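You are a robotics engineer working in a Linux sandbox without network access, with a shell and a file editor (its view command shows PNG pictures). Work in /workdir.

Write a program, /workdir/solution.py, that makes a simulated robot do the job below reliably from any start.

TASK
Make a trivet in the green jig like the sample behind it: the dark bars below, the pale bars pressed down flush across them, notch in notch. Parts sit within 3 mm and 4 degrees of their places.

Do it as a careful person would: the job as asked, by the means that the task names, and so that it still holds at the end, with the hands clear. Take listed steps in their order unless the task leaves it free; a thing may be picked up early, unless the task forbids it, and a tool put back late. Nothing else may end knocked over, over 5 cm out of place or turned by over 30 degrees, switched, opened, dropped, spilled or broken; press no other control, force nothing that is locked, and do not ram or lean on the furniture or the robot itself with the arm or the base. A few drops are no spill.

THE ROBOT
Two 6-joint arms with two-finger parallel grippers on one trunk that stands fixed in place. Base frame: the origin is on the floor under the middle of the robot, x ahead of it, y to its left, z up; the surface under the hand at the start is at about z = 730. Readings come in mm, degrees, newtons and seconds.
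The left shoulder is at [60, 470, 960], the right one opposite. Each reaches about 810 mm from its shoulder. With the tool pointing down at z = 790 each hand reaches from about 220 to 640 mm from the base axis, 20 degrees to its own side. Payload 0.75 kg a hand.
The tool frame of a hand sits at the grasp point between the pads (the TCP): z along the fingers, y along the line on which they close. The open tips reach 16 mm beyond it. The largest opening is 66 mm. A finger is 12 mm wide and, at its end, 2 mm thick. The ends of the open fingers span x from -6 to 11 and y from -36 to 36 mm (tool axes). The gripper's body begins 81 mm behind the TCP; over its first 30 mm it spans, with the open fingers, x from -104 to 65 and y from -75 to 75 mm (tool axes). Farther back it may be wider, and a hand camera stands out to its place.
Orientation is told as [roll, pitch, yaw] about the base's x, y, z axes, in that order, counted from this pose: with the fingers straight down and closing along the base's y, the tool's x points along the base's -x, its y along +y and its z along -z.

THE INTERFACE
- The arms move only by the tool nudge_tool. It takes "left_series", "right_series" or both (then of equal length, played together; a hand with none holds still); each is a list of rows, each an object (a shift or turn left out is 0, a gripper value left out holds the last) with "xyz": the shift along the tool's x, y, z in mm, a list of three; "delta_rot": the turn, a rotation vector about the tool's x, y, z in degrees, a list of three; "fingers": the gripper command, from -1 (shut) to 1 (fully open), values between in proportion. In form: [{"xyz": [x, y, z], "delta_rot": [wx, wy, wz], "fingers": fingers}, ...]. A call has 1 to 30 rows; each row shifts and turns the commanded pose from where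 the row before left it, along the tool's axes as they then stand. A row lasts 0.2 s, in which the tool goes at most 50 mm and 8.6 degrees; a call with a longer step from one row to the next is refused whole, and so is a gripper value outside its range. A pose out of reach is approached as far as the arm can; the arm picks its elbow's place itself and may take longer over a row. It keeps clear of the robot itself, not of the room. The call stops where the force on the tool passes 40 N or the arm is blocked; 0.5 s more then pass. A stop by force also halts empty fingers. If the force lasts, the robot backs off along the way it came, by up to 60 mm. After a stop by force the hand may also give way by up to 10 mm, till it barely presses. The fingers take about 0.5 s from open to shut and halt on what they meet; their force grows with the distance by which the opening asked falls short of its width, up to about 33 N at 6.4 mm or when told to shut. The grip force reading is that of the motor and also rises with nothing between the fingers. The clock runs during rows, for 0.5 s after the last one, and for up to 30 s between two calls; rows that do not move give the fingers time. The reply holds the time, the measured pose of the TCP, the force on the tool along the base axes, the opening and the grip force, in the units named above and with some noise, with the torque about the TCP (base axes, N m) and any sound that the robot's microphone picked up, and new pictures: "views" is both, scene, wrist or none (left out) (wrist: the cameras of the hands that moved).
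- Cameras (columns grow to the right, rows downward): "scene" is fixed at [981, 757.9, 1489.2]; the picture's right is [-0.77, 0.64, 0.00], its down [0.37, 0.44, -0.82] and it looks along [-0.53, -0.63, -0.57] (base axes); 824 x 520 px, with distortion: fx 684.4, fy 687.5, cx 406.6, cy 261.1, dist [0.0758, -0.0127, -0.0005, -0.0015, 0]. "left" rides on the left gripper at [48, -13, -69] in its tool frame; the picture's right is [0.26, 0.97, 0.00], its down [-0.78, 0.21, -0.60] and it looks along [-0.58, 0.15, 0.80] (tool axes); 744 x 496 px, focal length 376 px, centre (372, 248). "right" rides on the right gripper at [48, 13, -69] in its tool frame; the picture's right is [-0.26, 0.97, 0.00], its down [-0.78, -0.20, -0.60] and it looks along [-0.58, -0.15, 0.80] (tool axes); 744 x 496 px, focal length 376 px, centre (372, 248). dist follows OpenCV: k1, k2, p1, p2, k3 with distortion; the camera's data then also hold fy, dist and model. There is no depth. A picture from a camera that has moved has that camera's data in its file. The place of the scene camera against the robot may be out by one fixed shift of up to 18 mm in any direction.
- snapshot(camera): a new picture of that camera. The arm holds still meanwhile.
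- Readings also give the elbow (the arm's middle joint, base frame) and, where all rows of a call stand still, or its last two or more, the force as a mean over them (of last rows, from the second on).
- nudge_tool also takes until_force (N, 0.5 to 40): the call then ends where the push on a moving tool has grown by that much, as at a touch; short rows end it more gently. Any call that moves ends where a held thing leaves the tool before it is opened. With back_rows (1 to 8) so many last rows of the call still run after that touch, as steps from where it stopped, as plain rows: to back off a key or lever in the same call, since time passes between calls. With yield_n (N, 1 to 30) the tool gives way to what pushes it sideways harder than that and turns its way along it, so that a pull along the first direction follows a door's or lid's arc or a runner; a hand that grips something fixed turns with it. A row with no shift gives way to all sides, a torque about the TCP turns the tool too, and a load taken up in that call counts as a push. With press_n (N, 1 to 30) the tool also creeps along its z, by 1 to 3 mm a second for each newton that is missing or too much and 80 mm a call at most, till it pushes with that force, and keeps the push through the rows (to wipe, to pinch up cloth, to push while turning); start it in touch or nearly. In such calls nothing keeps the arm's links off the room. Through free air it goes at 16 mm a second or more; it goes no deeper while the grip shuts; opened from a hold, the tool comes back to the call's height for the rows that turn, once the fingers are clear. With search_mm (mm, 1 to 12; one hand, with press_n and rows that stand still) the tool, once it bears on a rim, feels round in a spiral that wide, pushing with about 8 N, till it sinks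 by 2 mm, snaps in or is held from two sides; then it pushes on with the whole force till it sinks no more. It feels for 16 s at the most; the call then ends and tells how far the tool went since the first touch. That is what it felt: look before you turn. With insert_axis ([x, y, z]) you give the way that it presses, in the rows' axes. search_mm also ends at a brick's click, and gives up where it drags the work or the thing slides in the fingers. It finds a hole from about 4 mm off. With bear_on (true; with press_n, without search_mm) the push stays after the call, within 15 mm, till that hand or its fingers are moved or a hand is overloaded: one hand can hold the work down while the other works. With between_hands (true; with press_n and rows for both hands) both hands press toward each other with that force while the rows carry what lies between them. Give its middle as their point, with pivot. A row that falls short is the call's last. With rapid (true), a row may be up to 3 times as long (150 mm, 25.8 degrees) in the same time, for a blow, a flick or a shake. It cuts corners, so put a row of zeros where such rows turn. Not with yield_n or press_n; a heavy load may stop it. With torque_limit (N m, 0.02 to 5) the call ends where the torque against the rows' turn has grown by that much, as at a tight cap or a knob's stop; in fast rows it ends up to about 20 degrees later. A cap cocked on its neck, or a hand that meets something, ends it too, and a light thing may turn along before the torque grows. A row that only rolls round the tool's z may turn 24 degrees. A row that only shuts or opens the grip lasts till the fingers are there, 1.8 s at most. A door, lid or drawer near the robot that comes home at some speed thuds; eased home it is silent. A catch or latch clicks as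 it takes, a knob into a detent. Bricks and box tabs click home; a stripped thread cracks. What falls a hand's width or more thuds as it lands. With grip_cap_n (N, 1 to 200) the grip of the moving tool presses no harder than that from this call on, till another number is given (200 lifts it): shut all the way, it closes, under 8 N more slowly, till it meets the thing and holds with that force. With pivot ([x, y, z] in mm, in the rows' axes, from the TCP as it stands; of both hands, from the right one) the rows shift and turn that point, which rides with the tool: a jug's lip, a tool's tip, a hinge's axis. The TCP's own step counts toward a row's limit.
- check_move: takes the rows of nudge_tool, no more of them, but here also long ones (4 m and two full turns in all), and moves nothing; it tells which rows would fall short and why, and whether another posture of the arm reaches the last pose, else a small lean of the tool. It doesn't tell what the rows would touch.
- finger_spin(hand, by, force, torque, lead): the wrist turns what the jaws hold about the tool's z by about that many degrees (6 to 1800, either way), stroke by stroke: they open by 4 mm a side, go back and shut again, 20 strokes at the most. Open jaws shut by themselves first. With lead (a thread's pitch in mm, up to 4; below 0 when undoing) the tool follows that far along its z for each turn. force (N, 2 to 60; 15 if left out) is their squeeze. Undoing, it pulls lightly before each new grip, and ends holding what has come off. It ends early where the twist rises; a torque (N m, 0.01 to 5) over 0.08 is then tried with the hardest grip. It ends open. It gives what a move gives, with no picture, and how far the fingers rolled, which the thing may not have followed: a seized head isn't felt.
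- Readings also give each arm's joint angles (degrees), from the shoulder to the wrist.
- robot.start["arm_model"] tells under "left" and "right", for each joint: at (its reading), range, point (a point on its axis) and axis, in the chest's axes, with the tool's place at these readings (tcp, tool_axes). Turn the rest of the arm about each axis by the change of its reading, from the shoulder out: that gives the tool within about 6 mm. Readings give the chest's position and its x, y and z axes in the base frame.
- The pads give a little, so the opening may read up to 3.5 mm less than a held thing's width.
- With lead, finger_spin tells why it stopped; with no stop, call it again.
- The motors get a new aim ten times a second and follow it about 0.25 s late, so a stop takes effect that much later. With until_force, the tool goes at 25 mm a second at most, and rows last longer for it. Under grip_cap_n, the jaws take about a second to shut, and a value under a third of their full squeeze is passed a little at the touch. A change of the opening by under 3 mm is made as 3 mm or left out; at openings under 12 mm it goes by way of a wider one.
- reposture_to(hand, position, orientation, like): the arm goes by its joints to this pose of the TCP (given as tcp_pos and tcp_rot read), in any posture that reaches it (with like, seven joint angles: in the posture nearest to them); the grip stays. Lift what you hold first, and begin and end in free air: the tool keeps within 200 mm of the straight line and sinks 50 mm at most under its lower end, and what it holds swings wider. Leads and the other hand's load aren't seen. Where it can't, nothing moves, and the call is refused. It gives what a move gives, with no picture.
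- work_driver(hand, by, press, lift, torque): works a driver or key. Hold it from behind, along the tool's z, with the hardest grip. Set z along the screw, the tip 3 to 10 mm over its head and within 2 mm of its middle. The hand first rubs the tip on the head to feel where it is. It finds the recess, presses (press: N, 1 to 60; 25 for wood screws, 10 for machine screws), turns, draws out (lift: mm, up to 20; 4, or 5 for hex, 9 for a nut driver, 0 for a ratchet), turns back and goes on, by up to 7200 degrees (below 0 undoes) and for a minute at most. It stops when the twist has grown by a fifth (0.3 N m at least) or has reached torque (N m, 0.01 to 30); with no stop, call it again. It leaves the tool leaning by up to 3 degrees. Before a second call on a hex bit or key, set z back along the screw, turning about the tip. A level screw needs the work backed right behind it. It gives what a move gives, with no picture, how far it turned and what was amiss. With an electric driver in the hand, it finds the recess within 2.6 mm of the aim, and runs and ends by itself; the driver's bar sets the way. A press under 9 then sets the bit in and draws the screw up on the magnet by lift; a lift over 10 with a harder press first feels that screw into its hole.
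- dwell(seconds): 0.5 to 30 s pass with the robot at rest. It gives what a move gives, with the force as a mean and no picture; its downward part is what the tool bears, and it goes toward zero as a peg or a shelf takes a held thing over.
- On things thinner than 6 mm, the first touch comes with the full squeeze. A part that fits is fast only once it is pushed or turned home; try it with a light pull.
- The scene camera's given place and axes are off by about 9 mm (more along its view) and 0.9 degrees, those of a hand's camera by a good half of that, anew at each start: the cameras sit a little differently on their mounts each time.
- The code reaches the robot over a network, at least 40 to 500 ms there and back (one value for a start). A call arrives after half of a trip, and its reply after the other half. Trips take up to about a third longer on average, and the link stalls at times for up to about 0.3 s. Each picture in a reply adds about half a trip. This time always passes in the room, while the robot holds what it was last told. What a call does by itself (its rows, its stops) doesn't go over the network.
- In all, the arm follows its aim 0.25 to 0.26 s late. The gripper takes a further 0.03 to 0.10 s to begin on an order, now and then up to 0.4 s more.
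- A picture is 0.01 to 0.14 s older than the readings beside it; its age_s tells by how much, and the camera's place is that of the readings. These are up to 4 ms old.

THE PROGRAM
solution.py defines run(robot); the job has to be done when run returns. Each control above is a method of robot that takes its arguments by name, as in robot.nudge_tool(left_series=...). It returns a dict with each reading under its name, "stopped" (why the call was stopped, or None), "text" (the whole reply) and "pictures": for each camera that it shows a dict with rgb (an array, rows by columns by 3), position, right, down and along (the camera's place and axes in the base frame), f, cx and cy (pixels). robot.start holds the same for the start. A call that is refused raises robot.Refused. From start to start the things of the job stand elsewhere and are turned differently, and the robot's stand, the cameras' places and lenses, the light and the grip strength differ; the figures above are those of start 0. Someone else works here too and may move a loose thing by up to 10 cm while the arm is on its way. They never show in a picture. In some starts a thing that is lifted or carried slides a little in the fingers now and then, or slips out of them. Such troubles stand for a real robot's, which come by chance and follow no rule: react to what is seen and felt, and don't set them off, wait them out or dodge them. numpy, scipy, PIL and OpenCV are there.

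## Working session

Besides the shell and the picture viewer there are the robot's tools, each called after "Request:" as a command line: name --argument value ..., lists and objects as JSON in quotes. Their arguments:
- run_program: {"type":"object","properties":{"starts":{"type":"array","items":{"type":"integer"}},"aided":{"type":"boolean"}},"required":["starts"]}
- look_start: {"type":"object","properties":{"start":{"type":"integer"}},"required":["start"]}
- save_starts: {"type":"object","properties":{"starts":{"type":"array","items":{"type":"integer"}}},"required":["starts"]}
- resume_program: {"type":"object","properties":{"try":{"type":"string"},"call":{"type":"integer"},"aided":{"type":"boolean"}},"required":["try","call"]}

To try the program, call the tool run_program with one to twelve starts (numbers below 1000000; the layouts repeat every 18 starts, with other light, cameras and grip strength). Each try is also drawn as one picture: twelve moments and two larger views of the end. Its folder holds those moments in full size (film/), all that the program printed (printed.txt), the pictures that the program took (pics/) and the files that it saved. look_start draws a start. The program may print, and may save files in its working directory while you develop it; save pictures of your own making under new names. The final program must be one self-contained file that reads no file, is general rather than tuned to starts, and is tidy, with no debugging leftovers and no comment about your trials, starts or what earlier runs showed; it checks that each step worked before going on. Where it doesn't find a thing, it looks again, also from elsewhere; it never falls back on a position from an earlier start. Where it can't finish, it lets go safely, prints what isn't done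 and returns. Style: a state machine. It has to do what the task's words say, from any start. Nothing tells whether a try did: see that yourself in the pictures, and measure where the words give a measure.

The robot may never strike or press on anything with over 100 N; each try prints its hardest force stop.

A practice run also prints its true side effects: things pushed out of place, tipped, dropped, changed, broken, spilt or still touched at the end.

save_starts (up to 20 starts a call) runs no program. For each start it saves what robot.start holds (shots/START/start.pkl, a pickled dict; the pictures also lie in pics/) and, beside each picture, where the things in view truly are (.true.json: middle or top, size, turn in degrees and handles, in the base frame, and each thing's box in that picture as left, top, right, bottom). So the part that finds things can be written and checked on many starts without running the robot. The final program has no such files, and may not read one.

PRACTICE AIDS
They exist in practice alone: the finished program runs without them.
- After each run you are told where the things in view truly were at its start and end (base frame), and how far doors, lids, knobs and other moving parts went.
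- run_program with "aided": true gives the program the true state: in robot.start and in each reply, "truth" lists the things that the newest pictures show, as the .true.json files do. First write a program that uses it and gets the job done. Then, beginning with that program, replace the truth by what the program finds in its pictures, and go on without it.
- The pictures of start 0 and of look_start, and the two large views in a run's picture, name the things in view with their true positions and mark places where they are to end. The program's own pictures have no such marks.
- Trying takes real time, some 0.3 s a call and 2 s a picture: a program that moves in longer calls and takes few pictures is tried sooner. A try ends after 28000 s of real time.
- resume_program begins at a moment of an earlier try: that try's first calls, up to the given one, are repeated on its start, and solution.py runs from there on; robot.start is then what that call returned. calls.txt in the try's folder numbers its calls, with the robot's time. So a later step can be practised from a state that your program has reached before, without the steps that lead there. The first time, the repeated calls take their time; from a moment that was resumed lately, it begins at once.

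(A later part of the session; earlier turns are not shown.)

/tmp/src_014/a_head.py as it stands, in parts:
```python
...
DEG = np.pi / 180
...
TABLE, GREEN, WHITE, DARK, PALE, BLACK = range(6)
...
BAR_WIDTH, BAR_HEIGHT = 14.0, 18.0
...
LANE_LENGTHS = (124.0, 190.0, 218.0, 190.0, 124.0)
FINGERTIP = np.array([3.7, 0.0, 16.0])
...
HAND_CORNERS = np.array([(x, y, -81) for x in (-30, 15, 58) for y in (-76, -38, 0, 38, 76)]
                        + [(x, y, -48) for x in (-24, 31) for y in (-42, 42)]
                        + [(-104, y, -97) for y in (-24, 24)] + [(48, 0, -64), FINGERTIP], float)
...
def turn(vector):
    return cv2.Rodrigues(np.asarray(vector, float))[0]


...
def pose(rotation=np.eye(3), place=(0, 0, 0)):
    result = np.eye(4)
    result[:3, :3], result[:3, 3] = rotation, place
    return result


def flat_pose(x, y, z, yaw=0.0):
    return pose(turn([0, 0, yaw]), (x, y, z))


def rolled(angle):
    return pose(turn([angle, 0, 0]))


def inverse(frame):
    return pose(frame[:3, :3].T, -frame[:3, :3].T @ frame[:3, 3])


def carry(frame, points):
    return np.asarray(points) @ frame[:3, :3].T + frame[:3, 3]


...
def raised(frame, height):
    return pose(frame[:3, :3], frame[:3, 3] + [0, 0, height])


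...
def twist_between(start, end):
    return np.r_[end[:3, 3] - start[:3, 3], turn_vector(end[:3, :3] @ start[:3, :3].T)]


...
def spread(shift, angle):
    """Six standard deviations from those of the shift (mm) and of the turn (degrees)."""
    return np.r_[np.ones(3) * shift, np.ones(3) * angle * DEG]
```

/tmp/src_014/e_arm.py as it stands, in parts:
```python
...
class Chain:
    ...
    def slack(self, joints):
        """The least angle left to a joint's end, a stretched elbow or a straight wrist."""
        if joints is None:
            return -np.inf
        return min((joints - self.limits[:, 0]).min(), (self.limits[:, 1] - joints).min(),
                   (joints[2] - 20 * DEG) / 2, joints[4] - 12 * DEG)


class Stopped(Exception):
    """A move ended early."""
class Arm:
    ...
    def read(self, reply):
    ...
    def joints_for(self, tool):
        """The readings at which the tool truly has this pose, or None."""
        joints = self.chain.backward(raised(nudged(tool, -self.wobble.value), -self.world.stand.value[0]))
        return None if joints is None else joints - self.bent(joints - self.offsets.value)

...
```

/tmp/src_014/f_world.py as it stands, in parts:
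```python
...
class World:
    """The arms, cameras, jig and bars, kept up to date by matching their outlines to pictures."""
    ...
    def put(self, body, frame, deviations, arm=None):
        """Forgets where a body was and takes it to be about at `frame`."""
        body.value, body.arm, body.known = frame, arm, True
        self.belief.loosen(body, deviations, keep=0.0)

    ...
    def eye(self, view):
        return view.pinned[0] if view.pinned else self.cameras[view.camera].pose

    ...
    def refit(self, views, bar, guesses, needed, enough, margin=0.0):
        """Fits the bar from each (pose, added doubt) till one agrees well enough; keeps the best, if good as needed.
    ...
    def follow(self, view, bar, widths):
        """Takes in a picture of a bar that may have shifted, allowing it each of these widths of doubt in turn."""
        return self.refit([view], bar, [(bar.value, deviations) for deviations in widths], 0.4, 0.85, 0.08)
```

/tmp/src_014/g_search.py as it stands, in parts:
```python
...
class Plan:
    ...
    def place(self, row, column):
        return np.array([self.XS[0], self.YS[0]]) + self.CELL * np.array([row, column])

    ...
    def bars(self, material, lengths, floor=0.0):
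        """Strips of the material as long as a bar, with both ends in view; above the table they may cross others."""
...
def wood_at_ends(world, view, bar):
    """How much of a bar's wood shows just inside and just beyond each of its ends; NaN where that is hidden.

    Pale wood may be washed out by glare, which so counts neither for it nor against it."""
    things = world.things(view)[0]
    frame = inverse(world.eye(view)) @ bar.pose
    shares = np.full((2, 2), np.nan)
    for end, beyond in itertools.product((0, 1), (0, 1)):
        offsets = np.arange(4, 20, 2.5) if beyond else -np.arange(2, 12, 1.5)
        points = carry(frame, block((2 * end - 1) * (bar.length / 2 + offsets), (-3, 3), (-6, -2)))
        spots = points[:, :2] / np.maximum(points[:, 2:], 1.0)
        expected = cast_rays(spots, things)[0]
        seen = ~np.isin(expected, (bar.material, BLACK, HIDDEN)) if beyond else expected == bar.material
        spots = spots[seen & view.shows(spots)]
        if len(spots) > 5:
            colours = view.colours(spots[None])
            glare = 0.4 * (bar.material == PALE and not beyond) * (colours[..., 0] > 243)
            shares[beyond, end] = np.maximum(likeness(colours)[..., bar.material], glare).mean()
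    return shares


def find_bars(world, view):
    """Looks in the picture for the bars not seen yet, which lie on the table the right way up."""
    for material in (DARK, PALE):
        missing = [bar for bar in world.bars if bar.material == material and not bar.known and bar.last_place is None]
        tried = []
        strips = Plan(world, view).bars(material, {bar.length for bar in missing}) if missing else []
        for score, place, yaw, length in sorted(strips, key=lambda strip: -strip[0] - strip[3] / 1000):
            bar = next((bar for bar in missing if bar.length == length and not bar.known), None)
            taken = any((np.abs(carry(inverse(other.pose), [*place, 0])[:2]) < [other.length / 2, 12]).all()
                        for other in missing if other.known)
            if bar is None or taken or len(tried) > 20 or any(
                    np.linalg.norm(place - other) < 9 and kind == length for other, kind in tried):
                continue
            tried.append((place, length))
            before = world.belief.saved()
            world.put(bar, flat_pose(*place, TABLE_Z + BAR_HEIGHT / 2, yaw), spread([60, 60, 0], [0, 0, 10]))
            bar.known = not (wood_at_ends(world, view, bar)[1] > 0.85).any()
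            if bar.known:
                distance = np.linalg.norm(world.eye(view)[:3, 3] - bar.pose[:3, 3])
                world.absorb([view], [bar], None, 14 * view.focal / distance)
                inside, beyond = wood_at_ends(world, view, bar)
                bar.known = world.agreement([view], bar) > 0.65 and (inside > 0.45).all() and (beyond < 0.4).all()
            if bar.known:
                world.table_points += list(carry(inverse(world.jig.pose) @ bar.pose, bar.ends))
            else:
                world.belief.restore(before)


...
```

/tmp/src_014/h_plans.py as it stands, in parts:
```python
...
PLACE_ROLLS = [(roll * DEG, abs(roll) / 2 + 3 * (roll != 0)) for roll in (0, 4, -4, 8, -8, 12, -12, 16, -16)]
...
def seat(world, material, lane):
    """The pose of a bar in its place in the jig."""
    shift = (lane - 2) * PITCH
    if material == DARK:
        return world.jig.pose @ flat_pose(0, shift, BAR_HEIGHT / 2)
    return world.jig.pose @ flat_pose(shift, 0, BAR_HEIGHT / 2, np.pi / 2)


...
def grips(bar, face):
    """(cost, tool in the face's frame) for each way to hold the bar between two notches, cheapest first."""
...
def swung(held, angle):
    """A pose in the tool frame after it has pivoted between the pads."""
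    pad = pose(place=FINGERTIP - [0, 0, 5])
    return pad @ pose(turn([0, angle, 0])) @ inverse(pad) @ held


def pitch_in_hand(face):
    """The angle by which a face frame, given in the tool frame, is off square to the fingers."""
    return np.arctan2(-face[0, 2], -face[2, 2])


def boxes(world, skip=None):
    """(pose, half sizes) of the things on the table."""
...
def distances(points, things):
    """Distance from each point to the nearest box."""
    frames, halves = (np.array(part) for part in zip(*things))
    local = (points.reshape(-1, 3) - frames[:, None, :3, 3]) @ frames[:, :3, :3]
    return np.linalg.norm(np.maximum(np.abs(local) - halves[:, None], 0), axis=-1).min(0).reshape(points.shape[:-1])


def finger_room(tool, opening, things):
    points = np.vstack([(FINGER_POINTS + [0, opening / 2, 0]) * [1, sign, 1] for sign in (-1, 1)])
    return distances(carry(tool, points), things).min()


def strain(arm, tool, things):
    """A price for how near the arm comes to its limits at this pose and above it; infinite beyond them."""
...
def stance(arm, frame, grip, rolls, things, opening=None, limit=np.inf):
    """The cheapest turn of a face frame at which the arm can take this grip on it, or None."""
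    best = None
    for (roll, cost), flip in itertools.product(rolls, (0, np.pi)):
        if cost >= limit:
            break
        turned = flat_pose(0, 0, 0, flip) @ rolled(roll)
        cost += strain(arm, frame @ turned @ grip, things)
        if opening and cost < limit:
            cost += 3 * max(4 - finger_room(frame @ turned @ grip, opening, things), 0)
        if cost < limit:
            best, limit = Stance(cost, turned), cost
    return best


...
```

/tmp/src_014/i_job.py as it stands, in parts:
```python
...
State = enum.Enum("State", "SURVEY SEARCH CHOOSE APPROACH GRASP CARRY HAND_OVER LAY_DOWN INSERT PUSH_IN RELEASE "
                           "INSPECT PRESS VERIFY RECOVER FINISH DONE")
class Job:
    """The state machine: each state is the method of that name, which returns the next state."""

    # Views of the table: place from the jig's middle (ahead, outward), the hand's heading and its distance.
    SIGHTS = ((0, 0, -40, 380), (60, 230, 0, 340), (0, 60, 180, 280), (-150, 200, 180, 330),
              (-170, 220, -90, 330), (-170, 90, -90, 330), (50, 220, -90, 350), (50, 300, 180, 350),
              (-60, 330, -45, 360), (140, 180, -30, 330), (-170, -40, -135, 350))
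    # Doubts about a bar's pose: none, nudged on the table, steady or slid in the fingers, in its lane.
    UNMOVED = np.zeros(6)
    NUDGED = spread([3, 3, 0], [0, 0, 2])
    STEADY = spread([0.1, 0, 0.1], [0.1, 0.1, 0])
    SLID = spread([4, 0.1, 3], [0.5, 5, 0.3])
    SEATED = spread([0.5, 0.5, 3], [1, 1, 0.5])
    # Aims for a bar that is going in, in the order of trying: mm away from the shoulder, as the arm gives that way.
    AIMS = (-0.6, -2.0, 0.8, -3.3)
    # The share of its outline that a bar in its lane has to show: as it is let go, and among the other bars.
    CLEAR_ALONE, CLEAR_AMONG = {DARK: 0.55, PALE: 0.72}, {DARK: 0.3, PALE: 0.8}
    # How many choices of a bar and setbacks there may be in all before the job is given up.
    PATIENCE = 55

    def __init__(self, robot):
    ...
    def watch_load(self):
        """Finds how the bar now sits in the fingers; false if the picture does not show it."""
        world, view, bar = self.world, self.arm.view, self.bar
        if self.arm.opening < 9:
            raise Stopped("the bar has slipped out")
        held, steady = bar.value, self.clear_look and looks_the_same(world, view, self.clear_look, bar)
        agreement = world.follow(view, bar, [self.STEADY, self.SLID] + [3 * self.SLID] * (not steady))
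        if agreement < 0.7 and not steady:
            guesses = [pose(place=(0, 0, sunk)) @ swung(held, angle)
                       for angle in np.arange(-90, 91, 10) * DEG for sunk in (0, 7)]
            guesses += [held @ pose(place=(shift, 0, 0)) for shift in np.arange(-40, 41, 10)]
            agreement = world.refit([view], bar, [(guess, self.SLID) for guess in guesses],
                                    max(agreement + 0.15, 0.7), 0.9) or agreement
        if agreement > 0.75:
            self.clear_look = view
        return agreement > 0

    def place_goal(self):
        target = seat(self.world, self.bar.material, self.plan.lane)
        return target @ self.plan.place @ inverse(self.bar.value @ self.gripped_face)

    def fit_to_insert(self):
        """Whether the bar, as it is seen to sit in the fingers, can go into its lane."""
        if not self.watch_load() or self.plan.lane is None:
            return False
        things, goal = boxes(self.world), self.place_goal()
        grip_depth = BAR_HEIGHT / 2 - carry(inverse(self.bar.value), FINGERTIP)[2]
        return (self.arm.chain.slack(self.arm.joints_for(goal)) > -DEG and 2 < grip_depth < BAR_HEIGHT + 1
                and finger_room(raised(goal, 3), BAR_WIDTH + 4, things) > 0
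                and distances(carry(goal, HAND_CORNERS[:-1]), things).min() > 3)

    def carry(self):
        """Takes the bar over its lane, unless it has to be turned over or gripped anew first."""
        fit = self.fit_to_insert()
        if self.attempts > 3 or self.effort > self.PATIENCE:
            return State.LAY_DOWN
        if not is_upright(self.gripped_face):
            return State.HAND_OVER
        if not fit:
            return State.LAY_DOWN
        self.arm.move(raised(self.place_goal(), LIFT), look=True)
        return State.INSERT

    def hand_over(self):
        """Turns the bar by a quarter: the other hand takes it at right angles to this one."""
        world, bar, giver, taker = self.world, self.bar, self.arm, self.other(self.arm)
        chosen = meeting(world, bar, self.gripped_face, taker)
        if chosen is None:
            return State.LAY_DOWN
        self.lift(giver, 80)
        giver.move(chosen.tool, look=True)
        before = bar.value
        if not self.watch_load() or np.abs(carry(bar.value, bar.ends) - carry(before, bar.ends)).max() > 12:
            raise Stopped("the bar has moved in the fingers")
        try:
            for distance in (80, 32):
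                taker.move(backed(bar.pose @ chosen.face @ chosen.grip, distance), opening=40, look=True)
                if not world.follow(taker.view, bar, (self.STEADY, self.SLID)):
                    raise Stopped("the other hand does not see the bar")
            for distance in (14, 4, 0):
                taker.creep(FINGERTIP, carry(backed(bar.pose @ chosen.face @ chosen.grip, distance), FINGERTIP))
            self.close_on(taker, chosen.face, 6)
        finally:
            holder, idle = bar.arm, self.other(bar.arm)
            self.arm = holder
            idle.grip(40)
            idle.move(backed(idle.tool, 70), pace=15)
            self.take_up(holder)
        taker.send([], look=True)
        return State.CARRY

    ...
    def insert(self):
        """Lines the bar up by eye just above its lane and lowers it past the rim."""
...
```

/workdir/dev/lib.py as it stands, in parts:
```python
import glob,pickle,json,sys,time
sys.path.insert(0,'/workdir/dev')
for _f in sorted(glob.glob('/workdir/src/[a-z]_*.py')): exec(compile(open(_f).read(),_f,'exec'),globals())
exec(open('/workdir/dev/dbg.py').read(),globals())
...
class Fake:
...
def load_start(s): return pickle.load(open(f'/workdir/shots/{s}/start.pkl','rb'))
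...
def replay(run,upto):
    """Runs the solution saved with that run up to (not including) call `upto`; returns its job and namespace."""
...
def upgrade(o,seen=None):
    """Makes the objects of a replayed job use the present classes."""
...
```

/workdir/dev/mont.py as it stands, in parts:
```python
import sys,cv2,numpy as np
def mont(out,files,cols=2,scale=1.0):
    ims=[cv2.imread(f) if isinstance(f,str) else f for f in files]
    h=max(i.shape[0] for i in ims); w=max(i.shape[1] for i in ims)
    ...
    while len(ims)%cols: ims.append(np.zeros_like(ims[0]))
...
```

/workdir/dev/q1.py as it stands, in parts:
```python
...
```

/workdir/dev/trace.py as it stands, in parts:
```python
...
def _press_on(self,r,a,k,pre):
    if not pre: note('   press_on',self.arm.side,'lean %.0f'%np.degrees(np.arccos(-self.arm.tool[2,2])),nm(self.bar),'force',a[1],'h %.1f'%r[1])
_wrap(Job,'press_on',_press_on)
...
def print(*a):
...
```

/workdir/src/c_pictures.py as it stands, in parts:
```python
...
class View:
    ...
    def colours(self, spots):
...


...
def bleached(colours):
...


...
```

View /workdir/pics/m.png

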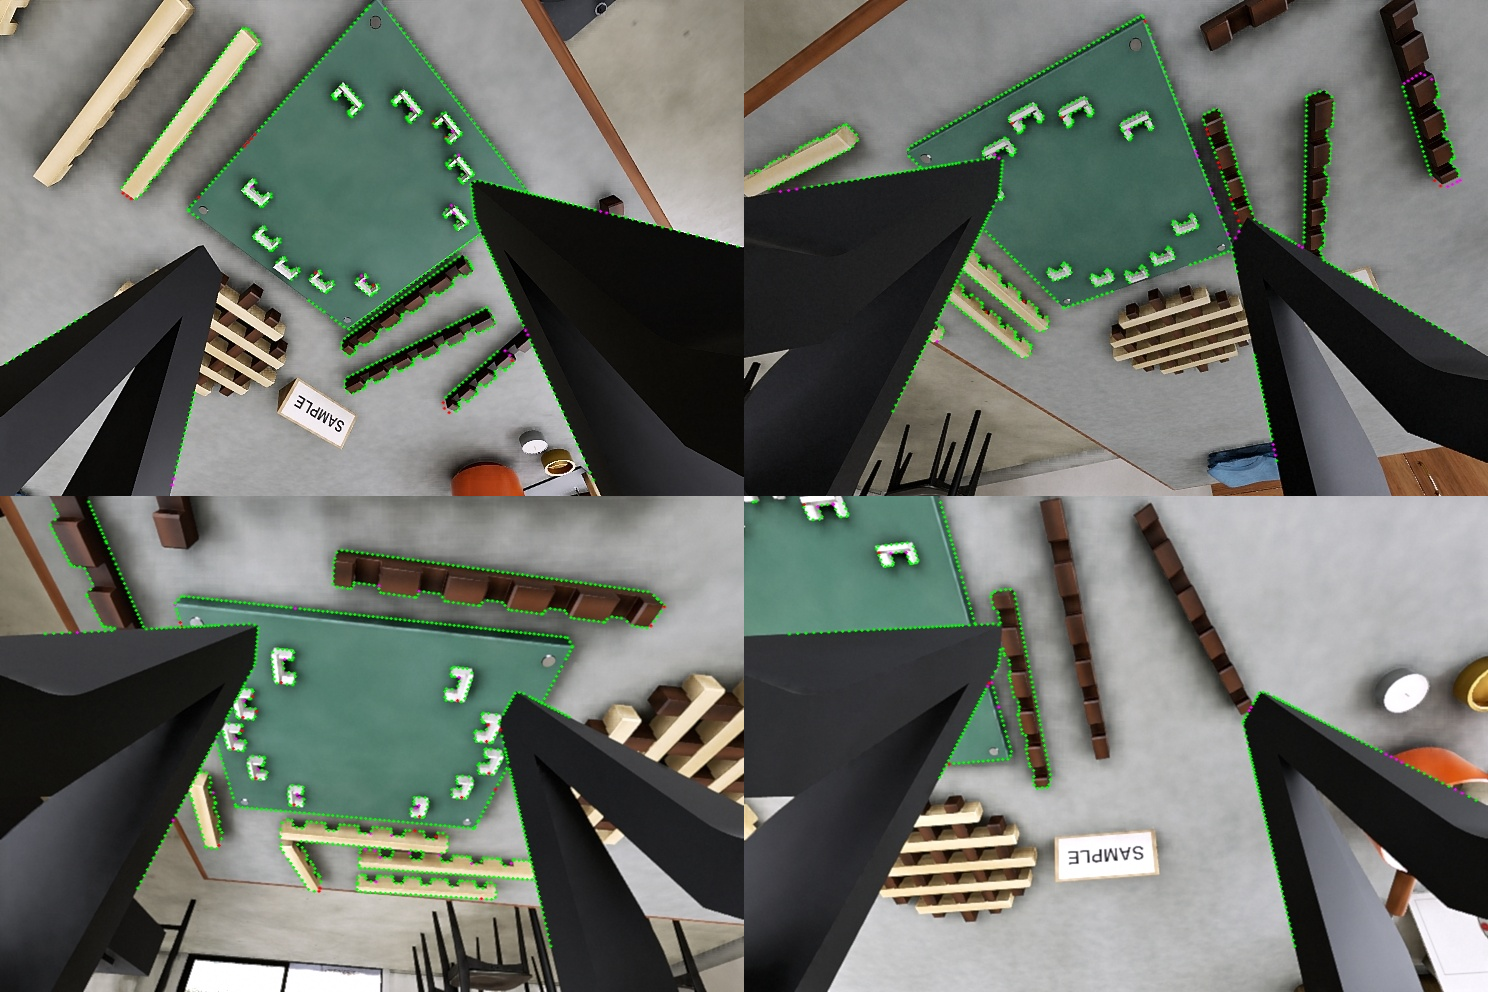

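```bash
cd /workdir; python3 - <<'EOF'
def sub(p,old,new):
    p='/workdir/src/'+p; s=open(p).read(); assert s.count(old)==1,(p,old,s.count(old)); open(p,'w').write(s.replace(old,new))
sub('g_search.py','''            glare = 0.4 * (bar.material == PALE and not beyond) * (colours[..., 0] > 243)
''','''            glare = (0.6 if beyond else 0.4) * (bar.material == PALE) * bleached(colours)
''')
sub('g_search.py','''    """Looks in the picture for the bars not seen yet, which lie on the table the right way up."""
''','''    """Looks in the picture for the bars not seen yet, which lie on the table the right way up.

    A bar that is now seen to run on beyond its end was a longer one, and is forgotten."""
    for bar in world.bars:
        if bar.known and bar.lane is None and bar.length < max(LANE_LENGTHS):
            bar.known = not (wood_at_ends(world, view, bar)[1] > 0.7).any()
''')
sub('h_plans.py','''def pitch_in_hand(face):''','''def slide(held):
    """Rows of doubt about a pose in the tool frame that may have pivoted and sunk between the pads."""
    return np.vstack([twist_between(held, swung(held, 5 * DEG)), np.diag(spread([1.2, 0.1, 2.5], [0.5, 0.5, 0.3]))])


def pitch_in_hand(face):''')
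sub('i_job.py','''    # Doubts about a bar's pose: none, nudged on the table, steady or slid in the fingers, in its lane.''','''    # Doubts about a bar's pose: none, nudged on the table, steady in the fingers, in its lane.''')
sub('i_job.py','''    SLID = spread([4, 0.1, 3], [0.5, 5, 0.3])
''','')
sub('i_job.py','''        agreement = world.follow(view, bar, [self.STEADY, self.SLID] + [3 * self.SLID] * (not steady))
        if agreement < 0.7 and not steady:
            guesses = [pose(place=(0, 0, sunk)) @ swung(held, angle)
                       for angle in np.arange(-90, 91, 10) * DEG for sunk in (0, 7)]
            guesses += [held @ pose(place=(shift, 0, 0)) for shift in np.arange(-40, 41, 10)]
            agreement = world.refit([view], bar, [(guess, self.SLID) for guess in guesses],
''','''        agreement = world.follow(view, bar, [self.STEADY, slide(held)] + [3 * slide(held)] * (not steady))
        if agreement < 0.7 and not steady:
            guesses = [pose(place=(0, 0, sunk)) @ swung(held, angle)
                       for angle in np.arange(-90, 91, 10) * DEG for sunk in (0, 7)]
            agreement = world.refit([view], bar, [(guess, slide(guess)) for guess in guesses],
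''')
sub('i_job.py','''(self.STEADY, self.SLID)):
                    raise Stopped("the other hand''','''(self.STEADY, slide(bar.value))):
                    raise Stopped("the other hand''')
sub('i_job.py','''                and finger_room(raised(goal, 3), BAR_WIDTH + 4, things) > 0''','''                and finger_room(raised(goal, 4.5), BAR_WIDTH + 4, things) > 0''')
sub('i_job.py','''        if not fit:
            return State.LAY_DOWN
''','''        if not fit:
            if self.plan.lane is not None:
                self.bar.failed_grips.append((self.arm.side, self.plan.grip))
            return State.LAY_DOWN
''')
EOF
time dev/py dev/sv4.py; dev/py dev/q1.py | head -3
```

```text
010_start42 8 wrong [] truth (10, ['p218', 'p124'])
010_start46 9 wrong [] truth (10, ['p124'])
010_start48 9 wrong [] truth (10, ['d124'])
010_start49 9 wrong [] truth (10, ['p124'])
010_start51 9 wrong [] truth (10, ['p190'])
010_start52 9 wrong [] truth (10, ['d218'])
012_start62 9 wrong [] truth (10, ['p124'])
012_start63 9 wrong [] truth (10, ['d218'])
012_start8 9 wrong [] truth (10, ['p124'])
013_start100 9 wrong [] truth (10, ['p124'])
013_start101 10 wrong [] truth (10, [])
       right 1 d124 WRONG [nan, nan, nan, nan]
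       right 2 d124 WRONG [nan, nan, nan, nan]
       right 3 d124 WRONG [nan, nan, nan, nan]
       left 0 d124 WRONG [92.0, 99.0, 98.0, 0.0]
013_start102 9 wrong [] truth (10, ['p124'])
013_start104 8 wrong [] truth (10, ['d124', 'p124'])
013_start105 7 wrong [] truth (10, ['d190', 'p190', 'p124'])
013_start106 8 wrong [] truth (10, ['d218', 'd124'])
013_start107 7 wrong [] truth (10, ['p124', 'p190', 'p124'])
013_start108 9 wrong [] truth (10, ['p124'])
013_start111 8 wrong [] truth (10, ['d190', 'p124'])
014_start107 8 wrong [] truth (10, ['p190', 'p124'])
014_start112 9 wrong [] truth (10, ['p124'])
014_start113 7 wrong [] truth (10, ['d218', 'd190', 'p124'])
       left 2 p124 ok [97.0, 80.0, 4.0, 88.0]
014_start114 9 wrong [] truth (10, ['p218'])
014_start116 8 wrong [] truth (10, ['p218', 'p124'])
014_start118 8 wrong [] truth (10, ['d124', 'p190'])
014_start122 9 wrong [] truth (10, ['p124'])
found 9.12
held left 4 13.310836870614
goal [593.92  65.67 764.95] [593.73  66.26 765.87] [-0.2   0.   -0.04]
slack 4.539094966547721 [ 29.53  65.46  43.8   31.36  49.12 100.64] finger 0.0 hand 27.515779716698614
real	5m28.014s
user	10m36.106s
sys	0m7.202s
```

```bash
cd /workdir; cat > dev/q1.py <<'EOF'
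from lib import *
run,upto=sys.argv[1],int(sys.argv[2])
j,m,LOG=replay(run,upto)
upgrade(j)
w=j.world; bar=j.bar; arm=j.arm
things=boxes(w); goal=j.place_goal()
print('held',bar.arm and bar.arm.side, j.plan.lane, j.plan.cost)
ideal=seat(w,bar.material,4)@j.plan.place@j.plan.grip
print('goal',goal[:3,3],ideal[:3,3],twist_between(ideal,goal)[3:]/DEG)
fr=lambda g:np.array([finger_room(raised(g,h),BAR_WIDTH+4,things) for h in (0,1.5,3,4.5,6)])
for g in (ideal,goal):
    print('slack',arm.chain.slack(arm.joints_for(g))/DEG,'finger',fr(g),'hand',distances(carry(g,HAND_CORNERS[:-1]),things).min())
print('depth',BAR_HEIGHT/2-carry(inverse(bar.value),FINGERTIP)[2])
for a in w.arms.values():
    for cost,grip in grips(bar,np.eye(4)):
        s=stance(a,seat(w,PALE,4),grip,PLACE_ROLLS,things)
        if s: print(a.side,'tilt %.0f off %.0f'%(np.degrees(np.arctan2(-grip[0,2],-grip[2,2])),carry(grip,FINGERTIP)[0]),'cost %.1f + %.1f'%(cost,s.cost),'lean %.0f'%np.degrees(np.arcsin(s.turn[2,1])),'finger',fr(seat(w,PALE,4)@s.turn@grip),'slack %.1f'%(a.chain.slack(a.joints_for(seat(w,PALE,4)@s.turn@grip))/DEG))
EOF
grep -A12 "^#356" runs/014_start119/trace.txt | cut -c1-150; (dev/py dev/q1.py 014_start107 385 > /tmp/o1 &  dev/py dev/q1.py 014_start119 364 > /tmp/o2; wait); cat /tmp/o1 /tmp/o2
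```

```text
#356 t=648 right pale 124 mm bar [ 455.5 -322.6  739. ] -> 4 cost 11.0 tilt 32 off 49 roll 0 lean 8
   fit v91 approach n=2 0.98  bar [-0.3 -1.5  0. ] [-0.   0.   0.1] tool [-0.5  0.2  0.2] op 49.8
     hover #359 [ 1.9  1.5 33.5]
   fit v92 approach n=2 0.94  bar [0.1 0.  0. ] [-0. -0. -0.] tool [-0.3  0.6 -0.4] op 49.8
     creep #360 [-1.1 -0.3 16.2]
     creep #361 [-1.1 -0.6  4.4]
     creep #362 [ 0.4 -0.   0.2]
   fit v93 carry n=3 0.95  bar [ 0.8 -0.2  1. ] [ 0.1  0.2 -0. ] tool [ 0.  -0.1 -0.1] op 12.8
   fit v94 lay_down n=2 0.96  bar [ 0. -0.  0.] [-0.1  0.3 -0. ] tool [-0.  -0.1 -0.1] op 12.8
     hover #366 z ends [755.4 759.8] [1.5 0.5 2.2]
     creep #367 z ends [745.4 747.5] [-5.  -2.3  3.8]
     creep #368 z ends [738.7 739.4] [-5.7 -3.2  3.1]
     push #369 z ends [737.9 737.4] [1.1 0.9 2.6]
held left 4 13.310836870614
goal [593.92  65.67 764.95] [593.73  66.26 765.87] [-0.2   0.   -0.04]
slack 4.539094966547721 finger [0.   0.   0.   0.   0.97] hand 27.515779716698614
slack 4.315187149202136 finger [0.   0.   0.   0.   0.11] hand 26.302621193854847
depth 6.304151942694013
left tilt 32 off 14 cost 2.4 + 13.7 lean -16 finger [0.   0.   0.99 2.49 2.49] slack 1.3
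left tilt 24 off 50 cost 3.0 + 11.1 lean -16 finger [0.16 0.16 0.17 0.17 0.17] slack 5.9
left tilt 39 off 12 cost 3.4 + 13.1 lean -16 finger [0.   0.   0.   0.72 1.66] slack 2.2
left tilt -24 off -51 cost 3.5 + 11.1 lean 16 finger [1.13 1.13 1.14 1.14 1.14] slack 5.4
left tilt 32 off 49 cost 3.9 + 9.4 lean -12 finger [0.   0.   0.   0.   0.97] slack 4.5
left tilt 39 off 47 cost 4.9 + 9.1 lean -12 finger [0.   0.   0.   0.43 1.93] slack 4.9
left tilt -32 off -50 cost 5.0 + 9.5 lean 12 finger [0.51 0.53 0.53 0.52 1.11] slack 4.3
right tilt 24 off 50 cost 3.0 + 11.8 lean 16 finger [0.77 0.78 0.79 0.8  0.82] slack 4.0
right tilt -24 off -51 cost 3.5 + 12.2 lean -16 finger [1.74 1.75 1.76 1.77 1.78] slack 3.3
right tilt 32 off 49 cost 3.9 + 10.4 lean 12 finger [0.   0.   0.   0.   0.96] slack 3.1
right tilt 39 off 47 cost 4.9 + 9.9 lean 12 finger [0.   0.   0.   0.44 1.94] slack 3.8
right tilt -32 off -50 cost 5.0 + 10.6 lean -12 finger [1.14 1.15 1.16 1.18 1.52] slack 2.8
Setback in INSERT: the bar has moved in the fingers
held right 4 11.029321159246606
goal [594.4  -91.56 766.2 ] [594.44 -93.03 766.06] [0.39 0.   0.05]
slack 5.332175023235668 finger [0.  0.  0.  0.2 1.7] hand 29.76741197730621
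slack 5.197582892498121 finger [0.   0.   0.   0.44 1.94] hand 29.13721311890267
depth 5.181661254270402
left tilt 32 off 49 cost 3.9 + 13.5 lean -16 finger [0. 0. 0. 0. 0.] slack 1.6
left tilt 39 off 47 cost 4.9 + 12.7 lean -16 finger [0.   0.   0.   0.   0.76] slack 2.6
left tilt -32 off -50 cost 5.0 + 13.8 lean 16 finger [0.57 0.57 0.57 0.57 0.57] slack 1.2
right tilt 24 off 15 cost 1.5 + 11.5 lean 16 finger [0.   1.26 2.76 4.   4.  ] slack 4.4
right tilt -24 off -16 cost 2.0 + 12.0 lean -16 finger [0.82 2.31 3.81 4.89 4.97] slack 3.7
right tilt -14 off -52 cost 2.2 + 11.0 lean -16 finger [1.58 1.93 2.06 2.06 2.52] slack 5.8
right tilt 14 off 51 cost 2.2 + 10.9 lean 12 finger [1.52 1.52 1.51 1.51 1.51] slack 2.4
right tilt 32 off 14 cost 2.4 + 10.4 lean 12 finger [0.   0.89 2.39 3.09 3.18] slack 3.1
right tilt 24 off 50 cost 3.0 + 8.4 lean 8 finger [0.65 0.64 0.64 0.64 0.8 ] slack 3.2
right tilt 39 off 12 cost 3.4 + 10.0 lean 12 finger [0.   0.   0.58 1.95 2.6 ] slack 3.7
right tilt -24 off -51 cost 3.5 + 8.9 lean -8 finger [1.62 1.61 1.61 1.61 1.68] slack 2.4
right tilt -32 off -15 cost 3.5 + 10.6 lean -12 finger [0.79 2.29 3.79 4.35 4.42] slack 2.8
right tilt 32 off 49 cost 3.9 + 7.1 lean 8 finger [0.  0.  0.  0.2 1.7] slack 5.3
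right tilt 39 off 47 cost 4.9 + 6.9 lean 4 finger [0.   0.   0.47 1.97 3.47] slack 2.4
right tilt -32 off -50 cost 5.0 + 7.1 lean -8 finger [1.   1.   0.99 1.01 1.96] slack 5.2
```

```bash
cd /workdir; cat > dev/q6.py <<'EOF'
from lib import *
w=World(Fake(load_start(0))); w.put(w.jig,flat_pose(470,-40,742),np.zeros(6))
for mat in (DARK,PALE):
    for lane in (0,1,2):
        bar=[b for b in w.bars if b.material==mat][lane]
        for b in w.bars:
            b.known=b is not bar and (b.material==DARK or mat==PALE); b.value=seat(w,b.material,w.bars.index(b)%5)
        things=boxes(w); print(bar.name)
        for cost,grip in grips(bar,np.eye(4)):
            r=np.array([[finger_room(raised(seat(w,mat,lane)@rolled(l*DEG)@grip,h),BAR_WIDTH+4,things) for h in (2,3,4.5)] for l in (0,8)]).ravel()
            if r.min()<=0.3: print('   tilt %.0f off %.0f cost %.1f'%(np.degrees(np.arctan2(-grip[0,2],-grip[2,2])),carry(grip,FINGERTIP)[0],cost),r)
EOF
dev/py dev/q6.py
```

```text
dark 124 mm bar
dark 190 mm bar
dark 218 mm bar
pale 124 mm bar
   tilt 32 off 49 cost 3.9 [0.   0.25 1.75 0.   0.   0.18]
   tilt 39 off 47 cost 4.9 [0.23 1.23 2.73 0.   0.   1.16]
pale 190 mm bar
pale 218 mm bar
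```

```bash
cd /workdir; cat > dev/ed.py <<'EOF'
def sub(p,old,new):
    p='/workdir/src/'+p; s=open(p).read(); assert s.count(old)==1,(p,old,s.count(old)); open(p,'w').write(s.replace(old,new))
EOF
python3 - <<'EOF'
import sys; sys.path.insert(0,'/workdir/dev')
from ed import sub
sub('h_plans.py','''        cost += strain(arm, frame @ turned @ grip, things)
        if opening and cost < limit:
            cost += 3 * max(4 - finger_room(frame @ turned @ grip, opening, things), 0)
''','''        tool = frame @ turned @ grip
        cost += strain(arm, tool, things)
        if cost < limit and opening:
            cost += 3 * max(4 - finger_room(tool, opening, things), 0)
        elif cost < limit and finger_room(raised(tool, 2), BAR_WIDTH + 4, things) == 0:
            cost += 4
''')
EOF
sed -n '/^def stance/,/^def transfer/p' src/h_plans.py; grep -n "SLID" dev/*.py src/*.py
```

```text
def stance(arm, frame, grip, rolls, things, opening=None, limit=np.inf):
    """The cheapest turn of a face frame at which the arm can take this grip on it, or None."""
    best = None
    for (roll, cost), flip in itertools.product(rolls, (0, np.pi)):
        if cost >= limit:
            break
        turned = flat_pose(0, 0, 0, flip) @ rolled(roll)
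        tool = frame @ turned @ grip
        cost += strain(arm, tool, things)
        if cost < limit and opening:
            cost += 3 * max(4 - finger_room(tool, opening, things), 0)
        elif cost < limit and finger_room(raised(tool, 2), BAR_WIDTH + 4, things) == 0:
            cost += 4
        if cost < limit:
            best, limit = Stance(cost, turned), cost
    return best


def transfer(world, arm, bar, source, lane=None, spot=None, limit=np.inf):
dev/t5.py:12:    w.belief.loosen(bar,Job.SLID); w.absorb([v],[bar]); a=w.agreement(v,bar)
```

```bash
cd /workdir; for s in 113 115; do echo == $s; grep -E "^#|Setback|examine|HO|hand_over|!call|lay_down #|search #" runs/014_start$s/trace.txt | cut -c1-190; done
```

```text
== 113
   search #14 -> CHOOSE
#14 t=0 right dark 124 mm bar [296.2 -14.9 739. ] -> 0 cost 0.1 tilt -0 off -20 roll 0 lean 0
   !call 21 stopped in row 6 (right hand): the held thing left the tool; the commanded pose is now the measured one []
Setback in GRASP: stopped in row 6 (right hand): the held thing left the tool; the commanded pose is now the measured one
   recover #22 -> CHOOSE
   examine d124 at [297.3 -27.7 739. ] [ 0.  0. 92.]
   examined True [298.6 -24.3 739.3] [-2. -0. 93.]
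   search #25 -> CHOOSE
#25 t=103 right dark 124 mm bar [298.9 -24.  739. ] -> 0 cost 0.1 tilt -0 off -20 roll 0 lean 0
   press #56 -> CHOOSE
#56 t=154 right dark 124 mm bar [351.7  71.4 739. ] -> 4 cost 0.8 tilt -14 off -17 roll 0 lean 0
   press #87 -> CHOOSE
#87 t=207 right dark 190 mm bar [535.5   3.  739. ] -> 1 cost 2.5 tilt 24 off 14 roll -8 lean 0
   press #116 -> CHOOSE
#116 t=260 right dark 218 mm bar [492.6  61.1 739. ] -> 2 cost 3.8 tilt 24 off 52 roll -8 lean 0
   press #144 -> CHOOSE
#144 t=306 left dark 190 mm bar [478.9 163.2 739. ] -> [300. -36.] cost 4.1 tilt -0 off -20 roll 0 lean 0
   lay_down #158 -> RELEASE
   inspect ('table', True) -> CHOOSE
#162 t=344 right dark 190 mm bar [298.3 -34.2 739. ] -> 3 cost 0.1 tilt -0 off -20 roll 0 lean 0
   press #193 -> CHOOSE
#193 t=400 right pale 190 mm bar [ 573.4 -413.3  739. ] -> 1 cost 0.0 tilt -0 off -20 roll 0 lean 0
   press #225 -> CHOOSE
#225 t=453 right pale 218 mm bar [ 585.8 -342.4  739. ] -> 2 cost 0.1 tilt -0 off -20 roll 0 lean 0
Setback in CARRY: the bar has slipped out
   !call 234 stopped in row 1 (right hand): the held thing left the tool; the commanded pose is now the measured one []
Setback in RECOVER: stopped in row 1 (right hand): the held thing left the tool; the commanded pose is now the measured one
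   recover #235 -> CHOOSE
   examine p218 at [ 575.3 -306.9  739. ] [0. 0. 2.]
   examined True [ 572.7 -305.   737.3] [90. -0.  4.]
   search #238 -> CHOOSE
#238 t=484 right pale 218 mm bar [ 572.7 -305.2  737. ] -> None cost 3.0 tilt -0 off -58 roll 0 lean None
   fit v70 hand_over n=3 0.96  bar [ 0.4 -0.2  2.7] [ 2.3  3.2 -0. ] tool [ 0.1 -0.3 -0.2] op 17.2
   fit v71 hand_over n=2 0.96  bar [ 0.1  0.  -0.1] [0.1 0.1 0. ] tool [ 1.1 -0.3 -0.3] op 40.2
   fit v72 hand_over n=2 0.82  bar [-0.  -0.   0.1] [-0.2  0.   0. ] tool [ 0.1  0.2 -0.3] op 40.2
   hand_over #259 -> CARRY
   lay_down #265 -> RELEASE
   inspect ('table', True) -> CHOOSE
#269 t=557 right pale 190 mm bar [ 479.2 -291.7  739. ] -> 3 cost 0.1 tilt -0 off -20 roll 0 lean 0
   press #303 -> CHOOSE
#303 t=618 right pale 124 mm bar [ 303.8 -272.8  739. ] -> 0 cost 0.1 tilt -0 off -20 roll 0 lean 0
   press #333 -> CHOOSE
#333 t=667 right pale 124 mm bar [ 404.1 -377.3  739. ] -> 4 cost 0.1 tilt -0 off -20 roll 0 lean 0
   press #364 -> CHOOSE
#364 t=723 left pale 218 mm bar [456.8 109.8 739. ] -> [300. -60.] cost 4.1 tilt -0 off -20 roll 0 lean 0
   lay_down #377 -> RELEASE
   inspect ('table', True) -> CHOOSE
#381 t=758 right pale 218 mm bar [300.2 -60.5 739. ] -> 2 cost 0.1 tilt -0 off -20 roll 0 lean 0
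   press #413 -> CHOOSE
== 115
#12 t=54 left dark 124 mm bar [295.6 213.9 739. ] -> 4 cost 0.1 tilt -0 off -20 roll 0 lean 0
   press #42 -> CHOOSE
#42 t=100 left dark 190 mm bar [484.4 228.9 739. ] -> 3 cost 0.8 tilt -14 off -17 roll 0 lean 0
   examine d190 at [538.5 298.9 739. ] [  0.   0. 170.]
   examined True [535.3 301.  738.9] [ -3.  -0. 169.]
   search #48 -> CHOOSE
#48 t=120 left dark 190 mm bar [534.9 127.3 739. ] -> 3 cost 0.8 tilt -14 off -17 roll 0 lean 0
   press #78 -> CHOOSE
#78 t=164 left dark 218 mm bar [513.7 167.2 739. ] -> 2 cost 2.6 tilt 14 off 53 roll 0 lean 0
   !call 85 stopped in row 5 (left hand): the held thing left the tool; the commanded pose is now the measured one []
Setback in GRASP: stopped in row 5 (left hand): the held thing left the tool; the commanded pose is now the measured one
   recover #86 -> CHOOSE
   examine d218 at [513.9 167.7 739. ] [0. 0. 2.]
   examined True [509.5 167.2 738.7] [1. 0. 2.]
   search #89 -> CHOOSE
#89 t=195 left dark 218 mm bar [509.5 167.4 739. ] -> 2 cost 2.6 tilt 32 off 12 roll 0 lean 0
   press #119 -> CHOOSE
#119 t=242 right dark 124 mm bar [364.4 170.9 739. ] -> 0 cost 3.2 tilt 24 off 50 roll 0 lean 0
   !call 128 stopped in row 6 (right hand): the held thing left the tool; the commanded pose is now the measured one []
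Setback in GRASP: stopped in row 6 (right hand): the held thing left the tool; the commanded pose is now the measured one
   recover #129 -> CHOOSE
   examine d124 at [364.  167.3 739. ] [ 0.  0. 88.]
   examined True [362.9 167.8 739.1] [-3. -0. 87.]
   search #133 -> CHOOSE
#133 t=286 right dark 124 mm bar [363.1 167.7 739. ] -> 0 cost 3.2 tilt 24 off 50 roll 0 lean 0
   inspect ('table', False) -> CHOOSE
   examine d124 at [ 470. -116.  751.] [0. 0. 0.]
   examined True [ 465.6 -115.1  754.9] [-10.  -3.  -1.]
   search #157 -> CHOOSE
#157 t=344 right dark 124 mm bar [ 465.6 -115.1  754.9] -> 0 cost 0.1 tilt -0 off -20 roll 0 lean 0
   press #187 -> CHOOSE
#187 t=387 left dark 190 mm bar [535.2 301.1 739. ] -> [300.  12.] cost 4.1 tilt -0 off -20 roll 0 lean 0
   !call 196 stopped in row 6 (left hand): the held thing left the tool; the commanded pose is now the measured one []
Setback in LAY_DOWN: stopped in row 6 (left hand): the held thing left the tool; the commanded pose is now the measured one
   recover #197 -> CHOOSE
   examine d190 at [484.2 222.1 739. ] [  0.   0. 155.]
   examined True [481.2 223.8 738.7] [ -3.  -0. 155.]
   search #200 -> CHOOSE
#200 t=420 left dark 190 mm bar [480.9 223.8 739. ] -> [300.  12.] cost 4.1 tilt -0 off -20 roll 0 lean 0
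   lay_down #212 -> RELEASE
   inspect ('table', True) -> CHOOSE
#216 t=447 right dark 190 mm bar [301.4  12.3 739. ] -> 1 cost 0.1 tilt -0 off -20 roll 0 lean 0
   press #248 -> CHOOSE
#248 t=497 right pale 190 mm bar [ 502.2 -319.7  739. ] -> 1 cost 0.1 tilt -0 off -20 roll 0 lean 0
   press #282 -> CHOOSE
#282 t=545 right pale 218 mm bar [ 518.  -242.8  739. ] -> 2 cost 0.1 tilt -0 off -20 roll 0 lean 0
   press #320 -> CHOOSE
#320 t=600 right pale 124 mm bar [ 296.  -259.4  739. ] -> 0 cost 0.1 tilt -0 off -20 roll 0 lean 0
   press #352 -> CHOOSE
#352 t=645 right pale 190 mm bar [ 507.1 -188.3  739. ] -> 3 cost 0.8 tilt -14 off -17 roll 0 lean 0
   press #389 -> CHOOSE
#389 t=698 right pale 124 mm bar [ 356.  -231.4  739. ] -> 4 cost 1.6 tilt 24 off 15 roll 0 lean 0
   press #423 -> CHOOSE
```

```bash
cd /workdir; awk '/^#133/,/^#157/' runs/014_start115/trace.txt | cut -c1-200;  awk '/^#332/,/^#356/' runs/014_start119/trace.txt | cut -c1-200
```

```text
#133 t=286 right dark 124 mm bar [363.1 167.7 739. ] -> 0 cost 3.2 tilt 24 off 50 roll 0 lean 0
   fit v45 approach n=2 0.97  bar [ 0.2 -0.1  0. ] [ 0.  -0.   0.1] tool [-0.5  1.8 -0.2] op 49.8
     hover #136 [ 3.7  1.3 33.8]
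   fit v46 approach n=2 0.94  bar [0.1 0.2 0. ] [-0.   0.  -0.1] tool [-0.5  1.  -0. ] op 49.8
     creep #137 [-0.3 -0.9 15.9]
     creep #138 [-0.2  1.2  6.1]
     creep #139 [-0.  -0.7  0.5]
   fit v47 carry n=3 0.95  bar [-0.7 -0.1 -0.2] [-0.1  0.4 -0.1] tool [ 0.1  0.7 -0.3] op 12.9
   fit v48 insert n=3 0.94  bar [-0.1 -0.   0.1] [0.2 0.1 0.1] tool [-0.1  0.8 -0.4] op 12.9
     hover #144 along -1.4 across 1.1/1.4 h 37.5/41.0
   fit v49 insert n=2 0.94  bar [-0.1 -0.   0.1] [0.1 0.1 0. ] tool [-0.3  0.8 -0.1] op 12.9
     hover #145 along -0.5 across -2.4/-1.7 h 21.3/23.3
   fit v50 insert n=2 0.93  bar [-0. -0.  0.] [0.1 0.1 0. ] tool [-0.   0.1 -0.1] op 12.9
     creep #146 along -0.6 across -1.6/-0.3 h 16.2/18.1
     creep #147 along -0.7 across -1.5/-0.4 h 10.3/11.5
     creep #148 along -0.4 across -0.9/0.1 h 3.6/4.1
     push #149 along -1.0 across -0.9/-2.9 h 2.8/1.7 F [ 4.  -0.4  7.8] 5
     push #150 along -1.9 across -1.7/-6.6 h 0.5/-2.9 F [10.5  3.   9.4] 10
     push #151 along -1.8 across -1.5/-6.4 h 1.1/-2.5 F [-0.8 -4.2 -2.2] 0
   fit v51 inspect n=2 0.54  bar [-0.1  0.6  3.3] [-0.6  0.2 -0.5] tool [ 0.1  0.2 -0.3] op 65.7
   inspect ('table', False) -> CHOOSE
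   find v52 right []
   examine d124 at [ 470. -116.  751.] [0. 0. 0.]
   fit v53 search n=18 0.90  bar [-4.3  0.8  3.9] [-10.2  -2.6  -1.6] tool [0. 0. 0.] op 65.7
   fit v54 search n=12 0.90  bar [-0.1  0.  -0. ] [-9.5  0.1 -0.4] tool [0. 0. 0.] op 65.7
   examined True [ 465.6 -115.1  754.9] [-10.  -3.  -1.]
   search #157 -> CHOOSE
#157 t=344 right dark 124 mm bar [ 465.6 -115.1  754.9] -> 0 cost 0.1 tilt -0 off -20 roll 0 lean 0
#332 t=583 right pale 124 mm bar [ 401.  -290.5  739. ] -> 4 cost 11.0 tilt 32 off 49 roll 0 lean 8
   fit v82 approach n=2 0.97  bar [0.2 0.1 0. ] [0.  0.  0.1] tool [-0.3  0.2  0.1] op 50.0
     hover #335 [ 2.7 -0.1 32.6]
   fit v83 approach n=2 0.97  bar [-0.1 -0.2  0. ] [ 0.   0.  -0.1] tool [-0.   0.1  0.4] op 50.0
     creep #336 [-0.6  0.5 15.6]
     creep #337 [-0.1 -0.8  5. ]
     creep #338 [-0.4  0.1  1.1]
   fit v84 carry n=3 0.94  bar [ 1.  -0.2  1. ] [-0.2 -0.4 -0.3] tool [-0.  0.  0.] op 12.8
   fit v85 insert n=3 0.93  bar [-0.5  0.1 -1.5] [-0.2  1.1 -0.2] tool [-0.1 -0.3 -1.3] op 12.8
   stopped in insert the bar has moved in the fingers
Setback in INSERT: the bar has moved in the fingers
   recover #342 -> CARRY
   fit v86 carry n=2 0.92  bar [ 0.1  0.  -0.1] [-0.   0.2  0. ] tool [ 0.3  0.3 -0. ] op 12.8
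   fit v87 lay_down n=2 0.94  bar [-0.1  0.   0.2] [-0.   0.1  0. ] tool [-0.  -0.3 -0.3] op 12.8
     hover #345 z ends [757.  753.5] [-0.2  0.7  2.4]
     creep #346 z ends [745.4 744.3] [-5.  -2.4  4.3]
     creep #347 z ends [740.2 739. ] [-5.5 -3.2  8.9]
     push #348 z ends [739.4 738.8] [ 0.4 -0.7  4.6]
   lay_down #348 -> RELEASE
     push #349 z ends [739.5 738.9] [ 1.5  0.1 -0.6]
   inspect ('table', False) -> CHOOSE
   find v88 right []
   examine p124 at [ 460. -322.  739.] [0. 0. 0.]
   fit v89 search n=18 0.95  bar [-4.5 -1.5 -1.4] [0.2 0.  0.1] tool [0. 0. 0.] op 65.8
   fit v90 search n=12 0.95  bar [-0. -0. -0.] [ 0.1 -0.   0. ] tool [0. 0. 0.] op 65.8
   examined True [ 455.5 -323.5  737.6] [0. 0. 0.]
   search #356 -> CHOOSE
#356 t=648 right pale 124 mm bar [ 455.5 -322.6  739. ] -> 4 cost 11.0 tilt 32 off 49 roll 0 lean 8
```

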